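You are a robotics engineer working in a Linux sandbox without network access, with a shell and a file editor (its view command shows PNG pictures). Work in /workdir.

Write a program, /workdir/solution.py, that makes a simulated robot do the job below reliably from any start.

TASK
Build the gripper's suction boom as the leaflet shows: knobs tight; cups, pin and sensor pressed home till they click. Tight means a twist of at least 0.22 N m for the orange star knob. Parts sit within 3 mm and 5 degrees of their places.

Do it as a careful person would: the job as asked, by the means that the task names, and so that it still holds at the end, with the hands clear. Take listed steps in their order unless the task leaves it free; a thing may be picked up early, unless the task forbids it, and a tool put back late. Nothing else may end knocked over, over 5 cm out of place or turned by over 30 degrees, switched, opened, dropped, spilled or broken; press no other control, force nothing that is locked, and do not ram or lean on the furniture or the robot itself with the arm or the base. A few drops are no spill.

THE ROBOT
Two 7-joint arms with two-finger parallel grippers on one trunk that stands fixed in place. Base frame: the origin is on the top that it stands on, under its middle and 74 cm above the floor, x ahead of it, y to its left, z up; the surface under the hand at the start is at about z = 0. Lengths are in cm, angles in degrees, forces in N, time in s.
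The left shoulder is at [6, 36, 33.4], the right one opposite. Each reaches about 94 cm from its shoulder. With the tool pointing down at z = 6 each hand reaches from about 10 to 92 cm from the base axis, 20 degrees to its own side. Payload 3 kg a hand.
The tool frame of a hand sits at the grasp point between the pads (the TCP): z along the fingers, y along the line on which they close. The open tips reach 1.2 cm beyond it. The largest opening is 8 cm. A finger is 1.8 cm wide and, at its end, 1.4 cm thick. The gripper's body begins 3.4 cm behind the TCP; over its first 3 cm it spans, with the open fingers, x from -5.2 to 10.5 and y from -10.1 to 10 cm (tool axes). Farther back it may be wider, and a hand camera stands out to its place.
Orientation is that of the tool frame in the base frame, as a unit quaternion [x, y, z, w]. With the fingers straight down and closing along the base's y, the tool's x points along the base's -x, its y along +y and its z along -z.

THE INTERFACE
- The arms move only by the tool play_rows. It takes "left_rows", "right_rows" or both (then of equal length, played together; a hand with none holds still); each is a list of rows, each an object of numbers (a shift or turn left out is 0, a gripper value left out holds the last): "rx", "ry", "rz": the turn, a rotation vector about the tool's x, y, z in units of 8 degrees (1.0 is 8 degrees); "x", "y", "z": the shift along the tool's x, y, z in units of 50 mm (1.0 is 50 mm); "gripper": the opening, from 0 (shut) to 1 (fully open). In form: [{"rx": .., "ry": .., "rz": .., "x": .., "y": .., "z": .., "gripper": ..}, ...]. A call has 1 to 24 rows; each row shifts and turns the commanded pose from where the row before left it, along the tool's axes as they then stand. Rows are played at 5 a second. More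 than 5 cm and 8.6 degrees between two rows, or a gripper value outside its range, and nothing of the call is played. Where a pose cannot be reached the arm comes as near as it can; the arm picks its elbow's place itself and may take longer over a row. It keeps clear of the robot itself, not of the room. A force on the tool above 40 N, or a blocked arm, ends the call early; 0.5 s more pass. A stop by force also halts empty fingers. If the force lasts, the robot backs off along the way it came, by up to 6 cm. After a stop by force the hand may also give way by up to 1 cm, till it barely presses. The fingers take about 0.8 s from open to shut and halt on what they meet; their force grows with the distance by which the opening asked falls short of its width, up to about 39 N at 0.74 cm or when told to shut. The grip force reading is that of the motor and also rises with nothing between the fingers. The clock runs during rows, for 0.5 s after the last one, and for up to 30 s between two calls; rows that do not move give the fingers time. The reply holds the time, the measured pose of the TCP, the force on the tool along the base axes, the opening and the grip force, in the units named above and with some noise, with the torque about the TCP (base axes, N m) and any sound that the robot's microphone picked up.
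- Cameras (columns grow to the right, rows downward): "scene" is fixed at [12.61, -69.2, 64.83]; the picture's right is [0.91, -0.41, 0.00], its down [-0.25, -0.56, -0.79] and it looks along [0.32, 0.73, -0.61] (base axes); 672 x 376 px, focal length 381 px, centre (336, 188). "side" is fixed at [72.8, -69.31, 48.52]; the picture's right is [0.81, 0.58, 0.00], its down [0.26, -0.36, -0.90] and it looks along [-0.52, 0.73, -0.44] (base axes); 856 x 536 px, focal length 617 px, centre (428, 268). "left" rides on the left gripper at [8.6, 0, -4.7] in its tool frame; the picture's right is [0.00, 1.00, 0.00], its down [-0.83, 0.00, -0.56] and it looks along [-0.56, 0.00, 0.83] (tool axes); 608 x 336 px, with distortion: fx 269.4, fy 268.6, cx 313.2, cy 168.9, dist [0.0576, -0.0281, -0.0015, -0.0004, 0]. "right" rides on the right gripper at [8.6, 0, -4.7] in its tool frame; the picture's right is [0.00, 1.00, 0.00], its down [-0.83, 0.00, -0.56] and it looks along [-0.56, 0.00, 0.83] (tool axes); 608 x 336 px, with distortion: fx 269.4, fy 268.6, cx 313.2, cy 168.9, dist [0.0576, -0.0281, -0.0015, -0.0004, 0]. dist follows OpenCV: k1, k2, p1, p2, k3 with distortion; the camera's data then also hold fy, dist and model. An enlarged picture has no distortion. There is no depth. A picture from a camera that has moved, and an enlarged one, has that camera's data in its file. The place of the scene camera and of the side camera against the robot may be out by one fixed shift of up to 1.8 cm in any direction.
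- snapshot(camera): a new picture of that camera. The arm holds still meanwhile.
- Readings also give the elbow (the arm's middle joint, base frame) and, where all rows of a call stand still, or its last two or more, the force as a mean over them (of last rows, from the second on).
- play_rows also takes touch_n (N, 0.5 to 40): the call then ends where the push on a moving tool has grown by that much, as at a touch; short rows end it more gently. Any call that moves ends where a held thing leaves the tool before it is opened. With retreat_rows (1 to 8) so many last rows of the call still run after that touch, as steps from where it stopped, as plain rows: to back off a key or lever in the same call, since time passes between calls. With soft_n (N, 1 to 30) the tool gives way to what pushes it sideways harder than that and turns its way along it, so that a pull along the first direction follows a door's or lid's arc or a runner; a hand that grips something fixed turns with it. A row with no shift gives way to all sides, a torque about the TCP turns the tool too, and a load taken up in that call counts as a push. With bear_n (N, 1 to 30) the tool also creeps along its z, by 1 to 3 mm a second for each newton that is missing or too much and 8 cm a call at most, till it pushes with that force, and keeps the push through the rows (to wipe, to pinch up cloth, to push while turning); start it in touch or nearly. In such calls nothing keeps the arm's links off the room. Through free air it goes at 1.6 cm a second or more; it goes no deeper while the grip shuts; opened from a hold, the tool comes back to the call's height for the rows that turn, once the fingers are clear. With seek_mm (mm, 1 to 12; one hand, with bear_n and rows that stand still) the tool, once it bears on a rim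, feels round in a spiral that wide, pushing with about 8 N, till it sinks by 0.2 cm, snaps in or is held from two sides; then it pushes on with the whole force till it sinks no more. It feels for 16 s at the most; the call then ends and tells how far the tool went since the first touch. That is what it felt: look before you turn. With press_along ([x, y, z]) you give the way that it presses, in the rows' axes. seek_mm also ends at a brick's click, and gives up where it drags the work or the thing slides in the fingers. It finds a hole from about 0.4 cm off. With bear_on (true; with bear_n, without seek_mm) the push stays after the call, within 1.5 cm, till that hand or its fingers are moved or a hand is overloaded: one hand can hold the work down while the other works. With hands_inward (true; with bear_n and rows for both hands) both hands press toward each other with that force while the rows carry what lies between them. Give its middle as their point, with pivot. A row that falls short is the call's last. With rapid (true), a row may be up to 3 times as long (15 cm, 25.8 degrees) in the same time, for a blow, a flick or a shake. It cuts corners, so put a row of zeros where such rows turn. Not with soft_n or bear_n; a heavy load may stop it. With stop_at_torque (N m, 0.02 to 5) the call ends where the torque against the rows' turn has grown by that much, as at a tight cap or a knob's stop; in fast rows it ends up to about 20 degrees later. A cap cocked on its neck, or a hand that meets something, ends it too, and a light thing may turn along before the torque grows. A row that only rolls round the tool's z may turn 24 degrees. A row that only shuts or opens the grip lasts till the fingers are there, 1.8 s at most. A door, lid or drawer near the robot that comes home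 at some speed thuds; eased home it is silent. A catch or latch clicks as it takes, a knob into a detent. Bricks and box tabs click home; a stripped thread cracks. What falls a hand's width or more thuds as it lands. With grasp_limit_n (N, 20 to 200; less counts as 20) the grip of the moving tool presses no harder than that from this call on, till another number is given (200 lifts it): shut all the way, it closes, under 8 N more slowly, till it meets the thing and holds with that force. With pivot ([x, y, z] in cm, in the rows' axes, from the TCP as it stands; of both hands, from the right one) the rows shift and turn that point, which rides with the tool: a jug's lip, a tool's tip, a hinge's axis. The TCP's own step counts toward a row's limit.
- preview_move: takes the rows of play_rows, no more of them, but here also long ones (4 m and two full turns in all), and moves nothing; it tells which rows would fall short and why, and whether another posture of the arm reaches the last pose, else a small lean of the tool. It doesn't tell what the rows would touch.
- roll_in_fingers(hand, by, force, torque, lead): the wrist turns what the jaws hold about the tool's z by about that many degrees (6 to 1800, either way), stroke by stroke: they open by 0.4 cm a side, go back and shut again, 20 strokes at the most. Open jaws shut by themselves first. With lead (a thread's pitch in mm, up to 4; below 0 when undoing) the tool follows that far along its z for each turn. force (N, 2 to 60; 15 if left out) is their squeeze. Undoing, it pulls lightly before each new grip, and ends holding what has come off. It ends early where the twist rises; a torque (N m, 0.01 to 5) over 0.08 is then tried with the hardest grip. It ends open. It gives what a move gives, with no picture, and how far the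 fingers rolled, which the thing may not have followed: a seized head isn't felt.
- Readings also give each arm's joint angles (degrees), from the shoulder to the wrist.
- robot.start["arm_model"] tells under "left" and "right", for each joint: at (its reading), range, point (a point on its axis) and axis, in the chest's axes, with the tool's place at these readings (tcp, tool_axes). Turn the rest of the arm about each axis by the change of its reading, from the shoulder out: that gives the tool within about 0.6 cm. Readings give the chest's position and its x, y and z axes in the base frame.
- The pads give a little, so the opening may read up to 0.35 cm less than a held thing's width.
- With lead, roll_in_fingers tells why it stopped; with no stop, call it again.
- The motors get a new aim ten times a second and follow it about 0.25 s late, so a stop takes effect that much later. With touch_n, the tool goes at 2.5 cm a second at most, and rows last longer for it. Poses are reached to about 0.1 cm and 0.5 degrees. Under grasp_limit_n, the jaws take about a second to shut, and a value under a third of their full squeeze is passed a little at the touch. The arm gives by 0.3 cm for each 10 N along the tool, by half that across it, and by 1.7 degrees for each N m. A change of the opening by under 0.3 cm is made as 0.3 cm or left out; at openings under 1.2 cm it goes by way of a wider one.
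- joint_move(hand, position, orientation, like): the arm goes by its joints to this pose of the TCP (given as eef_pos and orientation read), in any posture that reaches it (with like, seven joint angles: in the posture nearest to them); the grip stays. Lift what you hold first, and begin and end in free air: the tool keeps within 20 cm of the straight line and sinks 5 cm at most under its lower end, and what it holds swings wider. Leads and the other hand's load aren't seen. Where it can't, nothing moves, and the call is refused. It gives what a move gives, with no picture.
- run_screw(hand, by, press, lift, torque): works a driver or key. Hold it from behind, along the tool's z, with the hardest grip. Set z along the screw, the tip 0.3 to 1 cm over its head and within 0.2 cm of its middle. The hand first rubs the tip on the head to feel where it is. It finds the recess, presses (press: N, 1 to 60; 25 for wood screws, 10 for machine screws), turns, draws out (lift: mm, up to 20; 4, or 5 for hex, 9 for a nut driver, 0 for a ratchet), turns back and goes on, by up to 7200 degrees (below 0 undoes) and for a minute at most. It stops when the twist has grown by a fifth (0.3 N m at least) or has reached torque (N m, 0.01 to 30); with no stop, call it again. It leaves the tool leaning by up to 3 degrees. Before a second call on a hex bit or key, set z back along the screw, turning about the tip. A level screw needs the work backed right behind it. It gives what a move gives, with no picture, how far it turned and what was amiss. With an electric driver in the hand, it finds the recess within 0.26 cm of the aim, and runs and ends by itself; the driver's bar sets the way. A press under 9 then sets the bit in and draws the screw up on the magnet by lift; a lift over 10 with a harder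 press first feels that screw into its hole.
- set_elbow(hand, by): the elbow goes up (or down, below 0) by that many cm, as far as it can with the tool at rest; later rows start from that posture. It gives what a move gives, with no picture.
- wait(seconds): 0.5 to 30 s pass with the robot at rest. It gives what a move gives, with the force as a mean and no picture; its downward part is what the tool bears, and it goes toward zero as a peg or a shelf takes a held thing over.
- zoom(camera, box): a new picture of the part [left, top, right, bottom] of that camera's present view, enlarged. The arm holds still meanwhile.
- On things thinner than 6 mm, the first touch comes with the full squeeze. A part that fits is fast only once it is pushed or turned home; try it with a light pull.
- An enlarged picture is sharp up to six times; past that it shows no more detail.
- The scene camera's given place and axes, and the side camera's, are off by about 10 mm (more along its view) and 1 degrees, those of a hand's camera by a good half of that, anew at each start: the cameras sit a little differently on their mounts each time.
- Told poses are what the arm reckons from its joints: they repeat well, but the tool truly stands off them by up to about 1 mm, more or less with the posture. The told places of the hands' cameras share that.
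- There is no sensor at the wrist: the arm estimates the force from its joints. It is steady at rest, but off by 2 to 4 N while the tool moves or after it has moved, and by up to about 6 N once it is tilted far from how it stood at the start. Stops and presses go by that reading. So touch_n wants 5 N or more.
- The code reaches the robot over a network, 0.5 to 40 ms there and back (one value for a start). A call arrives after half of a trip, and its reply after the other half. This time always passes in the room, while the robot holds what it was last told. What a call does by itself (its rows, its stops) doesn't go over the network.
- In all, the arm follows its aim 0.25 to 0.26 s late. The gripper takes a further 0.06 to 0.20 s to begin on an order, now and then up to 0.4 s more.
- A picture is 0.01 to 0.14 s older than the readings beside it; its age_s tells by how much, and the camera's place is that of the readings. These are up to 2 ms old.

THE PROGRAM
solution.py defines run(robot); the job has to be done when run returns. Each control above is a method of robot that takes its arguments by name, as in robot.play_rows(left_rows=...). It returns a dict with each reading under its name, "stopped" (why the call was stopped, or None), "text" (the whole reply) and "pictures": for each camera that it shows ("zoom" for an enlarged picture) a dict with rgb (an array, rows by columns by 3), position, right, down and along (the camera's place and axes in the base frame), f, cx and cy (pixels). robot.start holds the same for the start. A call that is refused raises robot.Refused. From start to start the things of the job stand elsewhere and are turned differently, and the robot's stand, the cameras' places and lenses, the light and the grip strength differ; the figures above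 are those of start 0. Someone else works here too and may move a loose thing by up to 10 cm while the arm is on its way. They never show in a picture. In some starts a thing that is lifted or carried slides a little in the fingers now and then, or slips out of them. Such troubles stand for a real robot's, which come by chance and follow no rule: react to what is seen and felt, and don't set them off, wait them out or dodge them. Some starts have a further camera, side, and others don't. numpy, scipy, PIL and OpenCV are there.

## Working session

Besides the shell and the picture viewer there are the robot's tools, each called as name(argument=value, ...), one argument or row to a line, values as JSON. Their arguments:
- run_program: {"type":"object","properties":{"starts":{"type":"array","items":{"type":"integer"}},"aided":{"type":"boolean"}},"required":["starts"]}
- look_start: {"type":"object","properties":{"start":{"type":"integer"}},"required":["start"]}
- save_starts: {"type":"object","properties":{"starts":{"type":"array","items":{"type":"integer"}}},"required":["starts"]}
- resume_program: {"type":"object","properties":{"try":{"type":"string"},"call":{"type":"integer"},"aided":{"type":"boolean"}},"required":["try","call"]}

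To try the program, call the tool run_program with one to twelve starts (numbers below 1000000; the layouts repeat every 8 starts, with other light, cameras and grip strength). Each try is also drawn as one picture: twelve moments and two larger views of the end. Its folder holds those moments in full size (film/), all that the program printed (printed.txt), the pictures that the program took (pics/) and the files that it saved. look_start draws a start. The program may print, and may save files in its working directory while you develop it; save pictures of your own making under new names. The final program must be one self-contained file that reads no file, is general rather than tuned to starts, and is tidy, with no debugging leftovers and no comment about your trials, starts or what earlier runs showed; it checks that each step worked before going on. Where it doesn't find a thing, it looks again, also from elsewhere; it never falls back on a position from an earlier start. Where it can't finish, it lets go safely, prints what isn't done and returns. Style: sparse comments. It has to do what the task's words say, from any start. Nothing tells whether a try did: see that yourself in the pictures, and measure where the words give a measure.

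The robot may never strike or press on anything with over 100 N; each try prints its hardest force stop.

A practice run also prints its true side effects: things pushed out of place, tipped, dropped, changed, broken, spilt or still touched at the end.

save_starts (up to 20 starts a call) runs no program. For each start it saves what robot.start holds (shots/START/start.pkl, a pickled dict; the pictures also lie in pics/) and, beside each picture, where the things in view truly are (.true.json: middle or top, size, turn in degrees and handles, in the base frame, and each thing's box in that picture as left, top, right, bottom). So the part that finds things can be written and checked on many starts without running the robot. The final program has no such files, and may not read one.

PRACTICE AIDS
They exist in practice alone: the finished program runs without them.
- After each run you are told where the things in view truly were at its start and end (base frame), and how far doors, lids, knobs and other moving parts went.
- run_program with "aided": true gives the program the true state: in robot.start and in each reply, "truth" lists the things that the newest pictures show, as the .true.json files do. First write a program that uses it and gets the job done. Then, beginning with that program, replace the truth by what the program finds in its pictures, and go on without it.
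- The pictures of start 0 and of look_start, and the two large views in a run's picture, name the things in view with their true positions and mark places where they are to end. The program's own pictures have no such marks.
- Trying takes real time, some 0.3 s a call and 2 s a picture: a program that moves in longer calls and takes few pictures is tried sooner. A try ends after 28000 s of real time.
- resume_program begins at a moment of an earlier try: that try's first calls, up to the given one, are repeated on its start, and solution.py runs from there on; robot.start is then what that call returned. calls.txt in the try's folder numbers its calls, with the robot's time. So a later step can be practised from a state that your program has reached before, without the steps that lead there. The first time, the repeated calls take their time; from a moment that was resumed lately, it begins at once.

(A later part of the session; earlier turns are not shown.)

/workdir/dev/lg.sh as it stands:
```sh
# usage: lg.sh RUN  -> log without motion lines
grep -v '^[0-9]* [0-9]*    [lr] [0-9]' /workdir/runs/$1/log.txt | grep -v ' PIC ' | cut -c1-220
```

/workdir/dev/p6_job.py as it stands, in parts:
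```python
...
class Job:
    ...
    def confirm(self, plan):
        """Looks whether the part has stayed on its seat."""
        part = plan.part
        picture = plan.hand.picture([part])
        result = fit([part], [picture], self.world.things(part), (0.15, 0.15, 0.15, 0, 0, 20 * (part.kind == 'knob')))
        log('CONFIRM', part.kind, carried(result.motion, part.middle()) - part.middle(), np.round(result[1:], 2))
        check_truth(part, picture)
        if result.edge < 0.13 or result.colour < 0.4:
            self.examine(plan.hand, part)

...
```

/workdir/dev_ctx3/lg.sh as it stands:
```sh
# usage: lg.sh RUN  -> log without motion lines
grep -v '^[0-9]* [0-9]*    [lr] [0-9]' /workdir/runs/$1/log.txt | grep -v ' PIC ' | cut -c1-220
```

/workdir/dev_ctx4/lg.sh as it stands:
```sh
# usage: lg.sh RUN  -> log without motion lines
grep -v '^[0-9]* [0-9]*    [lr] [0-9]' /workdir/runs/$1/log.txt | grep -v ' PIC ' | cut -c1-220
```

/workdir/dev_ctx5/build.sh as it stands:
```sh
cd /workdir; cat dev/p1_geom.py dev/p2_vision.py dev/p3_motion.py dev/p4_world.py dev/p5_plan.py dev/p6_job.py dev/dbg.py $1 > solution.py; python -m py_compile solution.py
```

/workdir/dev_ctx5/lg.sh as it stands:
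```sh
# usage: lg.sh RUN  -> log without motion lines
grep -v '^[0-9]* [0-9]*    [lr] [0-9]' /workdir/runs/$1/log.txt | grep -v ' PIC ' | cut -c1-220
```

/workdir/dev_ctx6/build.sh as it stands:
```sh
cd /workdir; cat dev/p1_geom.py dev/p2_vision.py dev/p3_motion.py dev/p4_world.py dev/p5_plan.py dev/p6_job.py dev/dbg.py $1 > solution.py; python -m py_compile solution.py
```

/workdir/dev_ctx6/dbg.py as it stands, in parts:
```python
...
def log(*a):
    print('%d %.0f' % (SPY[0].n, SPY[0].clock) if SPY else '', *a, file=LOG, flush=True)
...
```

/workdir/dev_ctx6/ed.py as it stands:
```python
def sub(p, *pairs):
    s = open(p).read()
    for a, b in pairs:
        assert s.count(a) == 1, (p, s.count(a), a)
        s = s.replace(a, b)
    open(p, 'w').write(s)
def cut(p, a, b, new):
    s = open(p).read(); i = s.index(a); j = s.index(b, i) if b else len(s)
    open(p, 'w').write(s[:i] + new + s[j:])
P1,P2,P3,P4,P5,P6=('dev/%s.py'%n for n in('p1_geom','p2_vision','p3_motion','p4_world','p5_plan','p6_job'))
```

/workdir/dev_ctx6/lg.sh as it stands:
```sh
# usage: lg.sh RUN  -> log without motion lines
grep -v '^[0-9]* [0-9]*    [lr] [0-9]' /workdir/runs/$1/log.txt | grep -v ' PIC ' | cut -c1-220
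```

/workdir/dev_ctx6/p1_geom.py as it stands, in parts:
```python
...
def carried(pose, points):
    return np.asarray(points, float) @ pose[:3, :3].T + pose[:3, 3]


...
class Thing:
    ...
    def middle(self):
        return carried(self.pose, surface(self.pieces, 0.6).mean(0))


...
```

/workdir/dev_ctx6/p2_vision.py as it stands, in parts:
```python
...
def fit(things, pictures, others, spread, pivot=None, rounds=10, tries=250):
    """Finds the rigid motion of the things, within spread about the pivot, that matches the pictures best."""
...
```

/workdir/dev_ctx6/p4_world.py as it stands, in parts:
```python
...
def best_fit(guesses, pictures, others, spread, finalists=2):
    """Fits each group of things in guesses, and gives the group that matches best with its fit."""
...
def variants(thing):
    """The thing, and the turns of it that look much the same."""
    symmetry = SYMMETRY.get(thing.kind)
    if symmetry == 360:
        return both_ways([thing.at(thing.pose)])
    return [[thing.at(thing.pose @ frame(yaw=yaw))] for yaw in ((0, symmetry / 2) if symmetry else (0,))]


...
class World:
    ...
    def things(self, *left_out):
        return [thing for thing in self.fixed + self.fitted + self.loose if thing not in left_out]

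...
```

View /workdir/runs/029_start0/film.png

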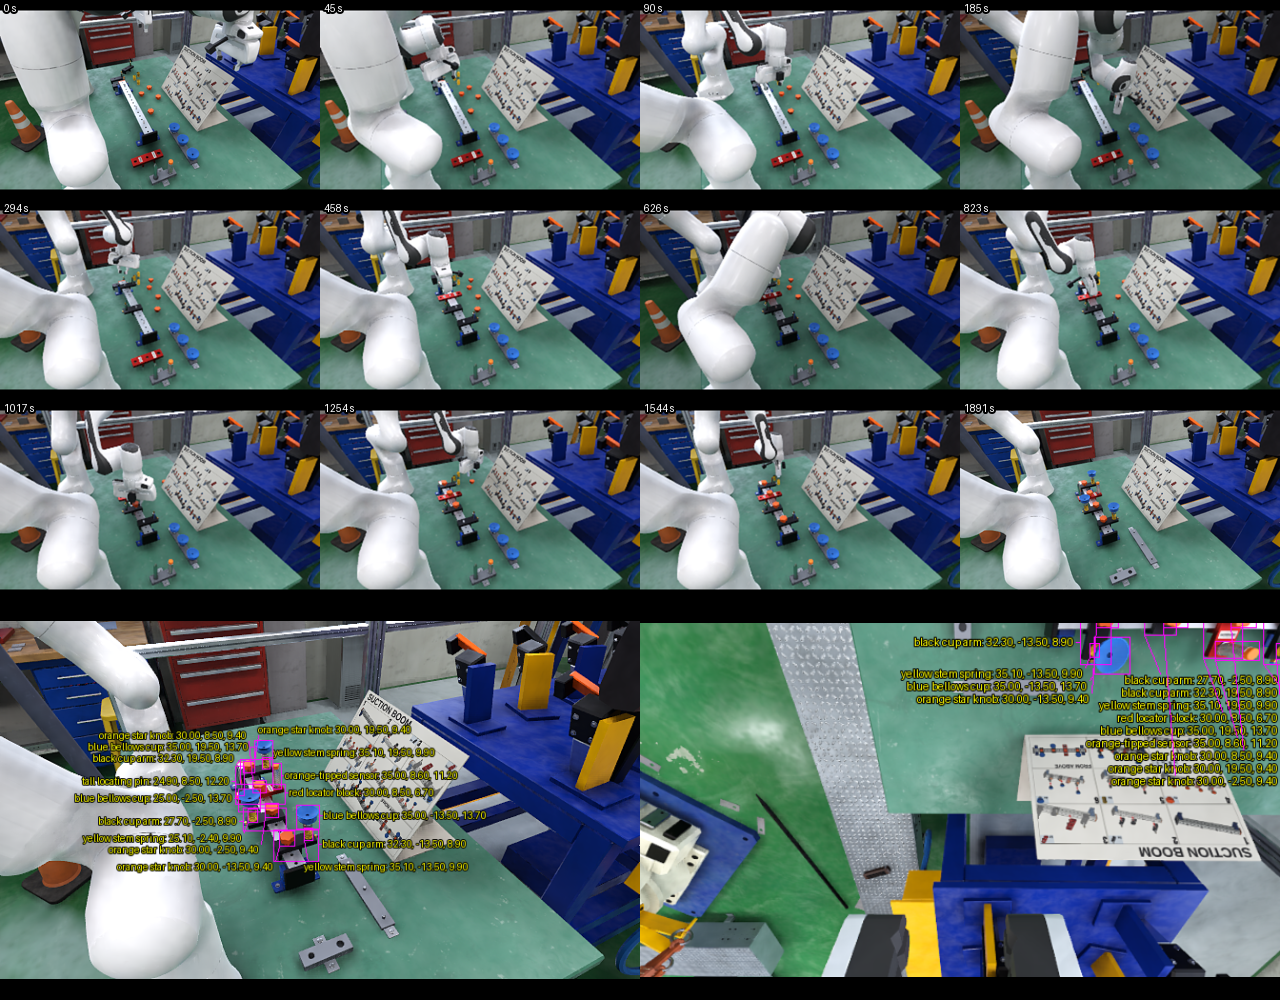

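```bash
cd /workdir; awk '$1>=418 && $1<=440' runs/029_start0/log.txt | cut -c1-230; awk '$1>=694 && $1<=800' runs/029_start0/log.txt | grep -v "preview" | cut -c1-200 | head -30;  awk '$1>=694 && $1<=800' runs/029_start0/log.txt | grep "preview" | cut -c1-200 | awk 'NR%20==1'; sh dev/lg.sh 029_start4 | grep "TROUBLE\|SLID\|HEIGHT\|PULL\|TIGHT\|CONFIRM\|ROUTE" | cut -c1-100; sh dev/lg.sh 029_start0 | tail -22
```

```text
419 709    l 13  [52.55, 25.21, 12.21] yaw -60 lean 34 F [-0.2, 1.0, -0.2] Tz 0.0 op 4.97 0.1 E [26 34 59] sw 11  
420 709 PIC p0420 left f 270
421 709 PIC p0421 left f 1315
421 709 EXAMINE knob [ 50.01  29.02   0.   100.     0.  ] -> [50.05 29.03  0.   99.    0.  ] [ 0.6   1.   10.95]
421 709     truth err [0.05 0.03 0.  ] yaw 0.0 tilt 0 vs 0.0
422 709 PLAN knob left mount 0.27 Grasp(u=0, z=2.3, width=2.97, spin=180, tilt=0, skew=0, stroke=180, cost=0.0, use='mount', roll=0) [0. 0. 1.] [  30.      8.55    8.2  -179.9     0.  ]
424 711    l 8  [50.05, 28.96, 8.28] yaw -81 lean 0 F [-0.8, -0.4, -0.6] Tz 0.06 op 4.17 0.0 E [22 38 62] sw 9  
425 711 PIC p0425 left f 963
425 711 LAST [-0.01 -0.01] [ 0.61  1.   17.55]
425 711     truth err [0.03 0.02 0.  ] yaw 0.0 tilt 0 vs 0.0
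426 712    l 1  [50.05, 28.96, 8.28] yaw -81 lean 0 F [-0.7, -0.2, -0.6] Tz 0.04 op 4.17 0.1 E [22 38 62] sw 9  
427 715    l 12 {'touch_n': 8} [50.04, 29.03, 2.33] yaw -81 lean 0 F [0.6, 0.3, 0.4] Tz -0.05 op 4.17 0.0 E [27 39 58] sw 12  
428 716    l 2  [50.04, 29.03, 2.35] yaw -81 lean 0 F [0.6, 0.3, 0.4] Tz -0.05 op 4.17 0.1 E [27 39 58] sw 12  
429 718    l 3 {'grasp_limit_n': 200} [50.04, 29.03, 2.34] yaw -81 lean 0 F [0.6, 0.3, 0.5] Tz -0.04 op 0.0 28.1 E [27 39 59] sw 12  
430 719    l 3  [50.04, 29.03, 2.34] yaw -81 lean 0 F [0.6, 0.2, 0.4] Tz -0.04 op 4.17 0.1 E [27 39 59] sw 12  
431 721    l 7  [50.0, 29.0, 8.27] yaw -81 lean 0 F [-0.8, 0.5, -1.6] Tz 0.15 op 4.17 0.0 E [22 39 62] sw 9  
431 721 TROUBLE the knob was not gripped
434 725    l 16  [28.0, 4.54, 19.3] yaw -120 lean 34 F [-0.3, -0.1, -0.8] Tz -0.2 op 4.17 0.1 E [ 6 29 65] sw -4  
435 725 PIC p0435 left f 611
435 725 EXAMINE block [30.    8.55  5.2   0.1   0.  ] -> [30.01  8.55  5.2   0.18  0.  ] [ 0.54  0.98 63.51]
435 725     truth err [0.01 0.05 0.  ] yaw 0.2 tilt 0 vs 0.0
437 730    l 18  [52.58, 25.24, 12.27] yaw -60 lean 34 F [-0.3, 0.3, -0.1] Tz -0.01 op 4.17 0.1 E [26 35 59] sw 14  
438 730 PIC p0438 left f 270
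438 730 GONE knob [50.04 29.02  0.   99.09  0.  ]
438 730 knob [ 57.49  23.17   0.   -21.52   0.  ] 0.82 [ 0.61  0.99 12.6 ] True
438 730 TROUBLE something has been moved
694 1202 PIC p0694 left f 923
694 1202 CONFIRM knob [ 0.06 -0.01  0.07] [ 0.59  1.   18.  ]
694 1202     truth err [ 0.05  0.02 -0.  ] yaw -26.2 tilt 0 vs 0.0
694 1202 STEP OK Step(kind='knob', stud=3, place=(0, 0, 3))
791 1210    l 24  [53.04, 18.66, 18.99] yaw -42 lean 20 F [-0.9, 0.2, 0.1] Tz -0.09 op 4.41 0.1 E [20 37 63] sw 9  
792 1216    l 24  [60.72, 28.63, 13.45] yaw 47 lean 34 F [-1.4, 1.3, -0.5] Tz -0.02 op 4.41 0.1 E [28 42 56] sw 12  
793 1217    l 3  [60.44, 26.57, 12.25] yaw 45 lean 34 F [-0.8, 1.5, 0.1] Tz 0.08 op 4.41 0.0 E [29 41 56] sw 13  
794 1217 PIC p0794 left f 270
795 1217 PIC p0795 left f 1296
795 1217 EXAMINE knob [ 57.49  23.17   0.   -21.52   0.  ] -> [ 57.5   23.19  -0.   -20.98   0.  ] [ 0.63  1.   10.95]
795 1217     truth err [-0.    0.09  0.  ] yaw 0.0 tilt 0 vs 0.0
796 1217 PLAN knob left stage 6.0 Grasp(u=0, z=2.8, width=2.97, spin=60, tilt=-45, skew=0, stroke=0, cost=0.5, use='carry', roll=0) [0.55 0.45 0.71] [50.02 27.05  0.    0.    0.  ]
798 1220    l 4  [60.8, 25.78, 7.09] yaw 39 lean 45 F [-1.4, 0.0, 0.0] Tz 0.06 op 4.09 0.1 E [34 42 50] sw 18  
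799 1220 PIC p0799 left f 1006
799 1220 LAST [ 0.03 -0.02] [ 0.61  1.   13.5 ]
799 1220     truth err [0.02 0.07 0.  ] yaw -0.7 tilt 0 vs 0.0
800 1221    l 1  [60.8, 25.79, 7.1] yaw 39 lean 45 F [-1.4, 0.2, -0.1] Tz 0.06 op 4.09 0.0 E [34 42 50] sw 18  
181 272 HEIGHT arm 0 0.03
184 275 CONFIRM arm [ 0.06  0.   -0.03] [ 0.47  1.   50.96]
200 295 TROUBLE the arm was not gripped
252 361 HEIGHT arm 0 0.01
255 364 CONFIRM arm [ 0.02 -0.04 -0.04] [ 0.48  1.   49.92]
283 406 HEIGHT arm 0 0.01
286 409 CONFIRM arm [ 0.03  0.06 -0.04] [ 0.43  1.   56.42]
312 467 HEIGHT block 0 0.01
315 470 CONFIRM block [-0.02  0.03  0.01] [ 0.58  0.89 68.73]
345 524 HEIGHT knob 0 0.66
347 527 PULL 0.0
424 700 TIGHT 1896.0 0.2999999999999998
427 703 CONFIRM knob [-0.08 -0.    0.03] [ 0.58  0.91 17.7 ]
457 752 HEIGHT knob 0 0.68
459 755 PULL 0.0
517 907 TIGHT 1896.0 0.31999999999999984
520 910 CONFIRM knob [ 0.05 -0.02 -0.01] [ 0.61  1.   17.1 ]
546 944 HEIGHT knob 0 0.67
548 947 PULL 0.0
684 1191 TIGHT 1896.0 0.31999999999999984
687 1194 CONFIRM knob [-0.    0.03  0.01] [ 0.6   0.99 17.7 ]
717 1237 HEIGHT knob 0 0.73
719 1241 PULL 0.0
855 1485 TIGHT 1906.0 0.27
858 1488 CONFIRM knob [ 0.04 -0.12  0.02] [ 0.56  0.91 17.85]
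887 1532 HEIGHT spring 0 -0.0
890 1535 CONFIRM spring [ 0.06 -0.05 -0.07] [ 0.51  1.   20.55]
915 1569 HEIGHT spring 0 3.19
918 1576 HEIGHT spring 1 3.2
921 1583 HEIGHT spring 2 3.22
924 1590 HEIGHT spring 3 3.31
931 1607 HEIGHT spring 4 -0.03
934 1610 CONFIRM spring [-0.03  0.03 -0.06] [ 0.46  0.98 20.4 ]
962 1654 HEIGHT spring 0 -0.02
965 1657 CONFIRM spring [ 0.02 -0.01 -0.07] [ 0.5  1.  20.7]
996 1710 HEIGHT cup 0 0.15
1005 1722 CONFIRM cup [-0.03  0.05  0.05] [ 0.42  0.97 49.5 ]
1030 1755 HEIGHT cup 0 0.15
1037 1763 CONFIRM cup [-0.    0.03  0.03] [ 0.42  0.98 49.5 ]
1062 1794 HEIGHT cup 0 0.13
1069 1803 CONFIRM cup [0.01 0.02 0.06] [ 0.45  0.95 48.42]
1096 1840 HEIGHT sensor 0 0.12
1103 1847 CONFIRM sensor [ 0.04 -0.07  0.13] [ 0.28  0.83 40.02]
1166 1889 HEIGHT pin 0 0.62
1174 1898 CONFIRM pin [-0.02  0.06 -0.  ] [ 0.31  1.   42.38]
1203 1832 HEIGHT sensor 0 0.11
1210 1840 CONFIRM sensor [ 0.01  0.04 -0.11] [ 0.29  0.9  39.1 ]
1210 1840     truth err [-0.05 -0.03 -0.05]  tilt 0 vs 0.0
1210 1840 STEP OK Step(kind='sensor', stud=2, place=(5, 0, 1.9))
1214 1842 EXAMINE block [29.95  8.56  5.2   0.15  0.  ] -> [29.92  8.54  5.2   0.12  0.  ] [ 0.6   0.95 51.91]
1214 1842     truth err [-0.08  0.04  0.  ] yaw 0.1 tilt 0 vs 0.0
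1218 1848 EXAMINE pin [ 26.01 -36.97   0.5    0.11   0.  ] -> [ 26.04 -36.94   0.5    0.11   0.  ] [ 0.24  1.   21.06]
1218 1848     truth err [ 0.04  0.06 -0.05]  tilt 0 vs 0.0
1219 1848 PLAN pin right mount 1.61 Grasp(u=0, z=7.2, width=1.4, spin=45, tilt=-45, skew=0, stroke=0, cost=0, use='mount', roll=0) [0. 0. 1.] [ 24.92   8.53   7.1  120.12   0.  ]
1222 1849 LAST [-0.04 -0.  ] [ 0.32  1.   41.34]
1222 1849     truth err [ 0.    0.05 -0.05]  tilt 0 vs 0.0
1227 1856     truth err [-0.01  0.05 -0.05]  tilt 0 vs 0.0
1227 1856 NOTE pin [-0.04  0.03 -0.  ] [ 0.3   1.   22.62]
1227 1856     truth err [-0.05  0.08 -0.05]  tilt 0 vs 0.0
1234 1868 HOLD pin [ 0.   -0.01  0.01] [-0.04  0.22  0.  ] [  0.37   1.   104.  ]
1234 1868 HOLD pin [ 0.05 -0.02 -0.21] [-0.4  -0.03 -0.  ] [  0.41   1.   104.  ]
1234 1868     truth err [-0.05 -0.03 -0.05]  tilt 0 vs 0.1
1236 1873 HEIGHT pin 0 0.73
1244 1882 CONFIRM pin [0.   0.01 0.11] [ 0.37  1.   43.94]
1244 1882     truth err [ 0.02  0.03 -0.05]  tilt 0 vs 0.0
1244 1882 STEP OK Step(kind='pin', stud=2, place=(-5, 0, 1.9))
1249 1891 DONE 136.185831206
```

```bash
cd /workdir; for d in runs/029_start0 runs/029_start4 runs/026_start0 runs/026_start4 runs/026_start5 runs/026_start10; do echo $d $(ls $d | tr '\n' ' ' | sed 's/p0[0-9]*.pkl //g;s/p1[0-9]*.pkl //g') $(ls $d/p*.pkl | wc -l) $(stat -c %y $d/p0*.pkl | sort | sed -n '1p;$p' | cut -c12-19); done; head -c 600 runs/029_start0/calls.txt; du -sh runs; df -h /workdir | tail -1; awk '$1>=186 && $1<=212' runs/029_start4/log.txt | cut -c1-200 | grep -v PIC
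```

```text
runs/029_start0 calls.txt film film.png log.txt pics printed.txt solution.py 166 11:09:29 11:33:28
runs/029_start4 calls.txt film film.png log.txt pics printed.txt solution.py 159 11:09:30 11:36:38
runs/026_start0 calls.txt film film.png log.txt p2008.pkl p2017.pkl p2021.pkl p2024.pkl p2025.pkl p2029.pkl p2040.pkl p2055.pkl pics printed.txt solution.py 268 09:51:24 10:11:28
runs/026_start4 calls.txt film film.png log.txt p2006.pkl p2009.pkl p2014.pkl p2017.pkl p2020.pkl p2023.pkl p2028.pkl p2031.pkl p2034.pkl p2037.pkl p2040.pkl p2044.pkl p2047.pkl p2051.pkl p2056.pkl p2059.pkl p2060.pkl p2064.pkl p2074.pkl p2109.pkl p2150.pkl p2193.pkl p2201.pkl p2204.pkl p2210.pkl p2213.pkl p2216.pkl p2219.pkl p2224.pkl p2227.pkl p2230.pkl p2233.pkl p2236.pkl p2240.pkl p2243.pkl p2247.pkl p2250.pkl p2254.pkl p2258.pkl p2261.pkl p2262.pkl p2266.pkl p2276.pkl p2285.pkl p2292.pkl p2295.pkl p2296.pkl p2331.pkl p2342.pkl p2353.pkl p2364.pkl p2378.pkl p2390.pkl p2393.pkl p2394.pkl p2398.pkl p2410.pkl p2421.pkl p2432.pkl p2446.pkl p2454.pkl p2458.pkl p2459.pkl p2463.pkl p2474.pkl p2485.pkl p2496.pkl p2540.pkl p2549.pkl p2553.pkl p2554.pkl p2559.pkl p2562.pkl p2565.pkl p2568.pkl p2573.pkl p2576.pkl p2579.pkl p2582.pkl p2585.pkl p2589.pkl p2592.pkl p2596.pkl p2599.pkl p2603.pkl p2606.pkl p2610.pkl pics printed.txt solution.py 303 09:51:25 10:11:25
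runs/026_start5 calls.txt film film.png log.txt pics printed.txt solution.py 171 09:51:15 10:13:51
runs/026_start10 calls.txt film film.png log.txt p2011.pkl p2014.pkl p2015.pkl p2020.pkl p2032.pkl p2049.pkl p2064.pkl p2079.pkl p2088.pkl p2091.pkl p2092.pkl p2096.pkl p2107.pkl p2118.pkl p2131.pkl p2135.pkl p2138.pkl p2139.pkl p2144.pkl p2155.pkl p2162.pkl p2166.pkl p2170.pkl p2171.pkl p2176.pkl p2188.pkl p2195.pkl p2204.pkl p2207.pkl p2208.pkl p2212.pkl p2223.pkl p2233.pkl p2237.pkl p2240.pkl p2241.pkl p2245.pkl p2255.pkl p2263.pkl p2267.pkl p2270.pkl p2271.pkl p2275.pkl p2285.pkl p2296.pkl p2311.pkl p2315.pkl p2318.pkl p2319.pkl p2323.pkl p2334.pkl p2345.pkl p2354.pkl p2358.pkl p2361.pkl p2362.pkl p2366.pkl p2377.pkl p2387.pkl pics printed.txt solution.py 300 09:51:14 10:10:14
1 0.6 s preview_move
2 4.7 s play_rows
3 4.7 s preview_move
4 7.0 s play_rows
5 7.0 s zoom
6 7.0 s preview_move
7 8.7 s play_rows
8 8.7 s zoom
9 8.7 s preview_move
10 12.0 s play_rows
11 12.1 s zoom
12 12.1 s preview_move
13 13.6 s play_rows
14 13.6 s zoom
15 13.6 s preview_move
16 17.3 s play_rows
17 17.3 s preview_move
18 20.6 s play_rows
19 20.6 s zoom
20 20.6 s preview_move
21 22.4 s play_rows
22 22.4 s zoom
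23 22.4 s preview_move
24 25.9 s play_rows
25 25.9 s zoom
26 25.9 s preview_move
27 27.4 s play_rows
28 27.4 s zoom
29 34.3 s preview_move
30 38.0 s play_rows
31 38.0 s zoom
32 38.0 s 2.1G	runs
/dev/vda        252G  3.6G   78G   5% /
187 278    l 12  [33.55, 0.21, 18.94] yaw -30 lean 34 F [1.3, 1.2, 0.7] Tz 0.03 op 2.59 0.0 E [20 28 62] sw 10  
188 278 BOOM [29.99  7.96  0.   -0.03  0.  ] [0.01 0.02 0.  ] [ 0.71  1.   78.4 ]
190 284    l 24  [23.11, 49.79, 14.84] yaw -0 lean 34 F [0.4, -0.6, 1.2] Tz 0.09 op 2.59 0.1 E [ 5 35 66] sw -1  
192 284 EXAMINE arm [16.97 50.15 -0.   -6.53  0.  ] -> [16.96 50.19 -0.   -6.45  0.  ] [ 0.39  1.   57.98]
192 284     truth err [ 0.05  0.03 -0.05] yaw 0.6 tilt 0 vs 0.0
193 284 PLAN arm left mount 3.55 Grasp(u=5, z=5.0, width=1.2, spin=0, tilt=-24, skew=0, stroke=0, cost=0, use='mount', roll=0) [0. 0. 1.] [ 30.     2.48   5.2  179.97   0.  ]
195 288    l 4  [22.01, 49.62, 10.98] yaw -7 lean 24 F [0.5, -0.3, -0.1] Tz 0.22 op 2.59 0.0 E [-4 47 62] sw 27  
196 288 LAST [ 0.02 -0.01] [ 0.46  0.99 52.52]
196 288     truth err [ 0.07  0.02 -0.05] yaw 0.6 tilt 0 vs 0.0
197 289    l 1  [22.0, 49.62, 10.98] yaw -7 lean 24 F [0.6, -0.3, -0.1] Tz 0.21 op 2.59 0.2 E [-4 47 62] sw 27  
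198 292    l 12 {'touch_n': 8} [21.97, 49.59, 5.95] yaw -7 lean 24 F [1.4, 0.8, 0.2] Tz 0.21 op 2.59 0.1 E [ 9 43 65] sw 8  {'left hand out of reach, approached as far as the arm can': "row 11 (row 11
199 293    l 3  [21.98, 49.6, 5.96] yaw -7 lean 24 F [1.4, 0.8, 0.2] Tz 0.2 op 2.59 0.1 E [ 9 43 65] sw 8  
200 295    l 7  [21.97, 49.64, 11.04] yaw -6 lean 24 F [0.4, 0.8, -0.8] Tz 0.16 op 2.59 0.1 E [-4 46 63] sw 25  
200 295 TROUBLE the arm was not gripped
202 296    l 0 {'hand': 'left', 'by': 25} [21.97, 49.64, 11.03] yaw -6 lean 24 F [0.3, 0.8, -0.8] Tz 0.17 op 2.59 0.1 E [-4 46 63] sw 25  {'left hand out of reach, approached as far as the arm can': '
204 299    l 12  [29.37, 40.23, 14.99] yaw 30 lean 34 F [0.5, -0.5, -0.5] Tz 0.11 op 2.59 0.1 E [ 4 47 64] sw 19  
206 299 EXAMINE arm [23.65 38.41  0.   -6.25  0.  ] -> [23.66 38.43  0.   -5.83  0.  ] [ 0.44  1.   57.98]
206 299     truth err [ 0.05 -0.   -0.05] yaw 0.2 tilt 0 vs 0.0
207 299 PLAN arm left stage 4.33 Grasp(u=5, z=5.0, width=1.2, spin=30, tilt=-24, skew=0, stroke=0, cost=0, use='carry', roll=0) [0. 0. 1.] [ 14.    13.99   0.   -60.     0.  ]
208 301    l 0 {'hand': 'left', 'by': 25} [29.36, 40.23, 14.97] yaw 30 lean 34 F [0.2, 0.1, -0.6] Tz 0.2 op 2.59 0.1 E [ 6 41 66] sw 9  {'left hand out of reach, approached as far as the arm can': 'ro
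210 303    l 4  [28.63, 37.95, 10.99] yaw 24 lean 24 F [0.5, 0.7, -0.1] Tz 0.31 op 2.59 0.0 E [ 6 41 66] sw 8  
211 303 LAST [-0. -0.] [ 0.36  0.97 72.54]
211 303     truth err [ 0.04 -0.   -0.05] yaw 0.3 tilt 0 vs 0.0
212 304    l 1  [28.63, 37.95, 10.99] yaw 24 lean 24 F [0.4, 0.7, -0.1] Tz 0.31 op 2.59 0.0 E [ 6 41 66] sw 8  
```

```bash
cd /workdir; for r in 029_start0 029_start4; do grep -B3 "TIGHT" runs/$r/log.txt | cut -c1-120; done | head -44; python - <<'E'
exec(open('dev/ed.py').read())
sub(P6,("""        result = fit([part], [picture], self.world.things(part), (0.15, 0.15, 0.15, 0, 0, 20 * (part.kind == 'knob')))
        log('CONFIRM', part.kind, carried(result.motion, part.middle()) - part.middle(), np.round(result[1:], 2))
""","""        guesses = variants(part)[:2 if part.kind == 'knob' else 1]
        (found,), result = best_fit(guesses, [picture], self.world.things(part), (0.15, 0.15, 0.15, 0, 0, 10 * (part.kind == 'knob')))
        log('CONFIRM', part.kind, found.middle() - part.middle(), np.round(result[1:], 2))
"""))
E
sh dev/build.sh dev/x4.py
```

```text
402 679    r 4  [30.04, 19.5, 10.51] yaw 180 lean 0 F [-0.1, -3.0, -1.3] Tz 0.03 op 3.01 21.4 E [ 25 -20  55] sw -26  
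403 680    r 4  [29.99, 19.5, 10.5] yaw 151 lean 0 F [-1.1, -5.9, 1.7] Tz 0.68 op 3.08 23.7 E [ 23 -19  56] sw -22  
404 682    r 4  [29.99, 19.5, 10.5] yaw 120 lean 0 F [-4.9, -6.1, 1.9] Tz 0.28 op 3.36 22.2 E [ 22 -19  56] sw -18  
404 682 TIGHT 1896.0 0.3500000000000001
--
522 914    l 4  [30.02, 8.52, 10.6] yaw -60 lean 0 F [-1.4, 0.8, 4.8] Tz 0.15 op 3.01 20.6 E [11 30 65] sw -1  
523 915    l 4  [30.03, 8.49, 10.58] yaw -89 lean 0 F [-3.3, -0.2, 2.6] Tz 0.5 op 3.08 23.0 E [11 30 65] sw -1  
524 917    l 4  [30.01, 8.46, 10.56] yaw -120 lean 0 F [-1.5, 0.7, -0.5] Tz 0.12 op 3.36 21.4 E [11 30 65] sw -1  
524 917 TIGHT 1896.0 0.3500000000000001
--
689 1196    l 3 {'grasp_limit_n': 24} [30.06, -2.46, 10.51] yaw -124 lean 0 F [-0.8, -1.0, -0.4] Tz -0.13 op 3.01 22.6 E
690 1197    l 4  [30.1, -2.46, 10.51] yaw -154 lean 0 F [0.1, 0.2, -0.1] Tz 0.53 op 3.01 23.4 E [19 28 62] sw 13  
691 1199    l 4  [30.14, -2.51, 10.52] yaw 176 lean 0 F [0.1, -0.1, -0.8] Tz 0.21 op 3.29 24.5 E [20 29 62] sw 15  
691 1199 TIGHT 1886.0 0.28000000000000025
--
975 1519    l 3 {'grasp_limit_n': 24} [30.08, -13.47, 10.56] yaw -121 lean 0 F [-0.7, 0.1, -0.9] Tz -0.21 op 3.01 21.1 E
976 1521    l 4  [30.13, -13.43, 10.53] yaw -150 lean 0 F [0.2, 0.6, -1.0] Tz 0.66 op 3.08 24.2 E [29 26 55] sw 36  
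977 1522    l 4  [30.13, -13.48, 10.55] yaw 180 lean 0 F [-1.5, 1.1, -1.4] Tz 0.32 op 3.36 21.7 E [30 27 54] sw 40  
977 1522 TIGHT 1896.0 0.3500000000000001
422 697    r 4  [29.99, 24.51, 10.56] yaw 179 lean 1 F [-3.6, -1.0, 2.5] Tz 0.07 op 3.02 21.6 E [ 16 -13  55] sw -3  
423 698    r 4  [30.09, 24.45, 10.55] yaw 150 lean 1 F [-1.0, 0.1, 1.2] Tz 0.65 op 3.05 22.1 E [ 15 -13  55] sw -0  
424 700    r 4  [30.04, 24.42, 10.54] yaw 120 lean 1 F [1.4, -2.4, 0.4] Tz 0.63 op 3.32 28.2 E [ 14 -12  55] sw 4  
424 700 TIGHT 1896.0 0.2999999999999998
--
515 904    l 4  [29.93, 13.6, 10.61] yaw -60 lean 0 F [0.9, 3.8, 1.6] Tz 0.19 op 3.0 22.0 E [ 9 32 66] sw -1  
516 906    l 4  [30.02, 13.54, 10.62] yaw -89 lean 0 F [1.5, 2.7, 1.8] Tz 0.83 op 3.02 22.7 E [10 32 66] sw -0  
517 907    l 4  [30.02, 13.53, 10.64] yaw -119 lean 0 F [1.6, 0.3, -0.3] Tz 0.66 op 3.32 28.2 E [10 33 66] sw 0  
517 907 TIGHT 1896.0 0.31999999999999984
--
682 1188    l 3 {'grasp_limit_n': 24} [29.97, 2.48, 10.47] yaw -121 lean 0 F [0.5, 0.6, -0.1] Tz 0.27 op 3.0 21.8 E [13 
683 1190    l 4  [30.0, 2.51, 10.47] yaw -150 lean 0 F [2.9, -0.9, -0.2] Tz 0.75 op 3.02 22.6 E [13 28 64] sw 2  
684 1191    l 4  [29.97, 2.49, 10.48] yaw 180 lean 0 F [-0.8, -1.6, -0.7] Tz 0.59 op 3.32 28.1 E [14 28 64] sw 3  
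684 1191 TIGHT 1896.0 0.31999999999999984
--
853 1482    r 3 {'grasp_limit_n': 24} [29.98, -8.51, 10.56] yaw -180 lean 0 F [-1.3, 2.5, 2.3] Tz -0.12 op 3.08 21.7 E [
854 1483    r 4  [29.96, -8.48, 10.55] yaw 152 lean 0 F [0.6, 1.4, 2.7] Tz 0.75 op 3.1 22.3 E [ 11 -30  65] sw 0  
855 1485    r 4  [29.97, -8.42, 10.57] yaw 121 lean 0 F [0.2, 1.7, 1.4] Tz 0.43 op 3.35 27.9 E [ 11 -30  65] sw 0  
855 1485 TIGHT 1906.0 0.27
```

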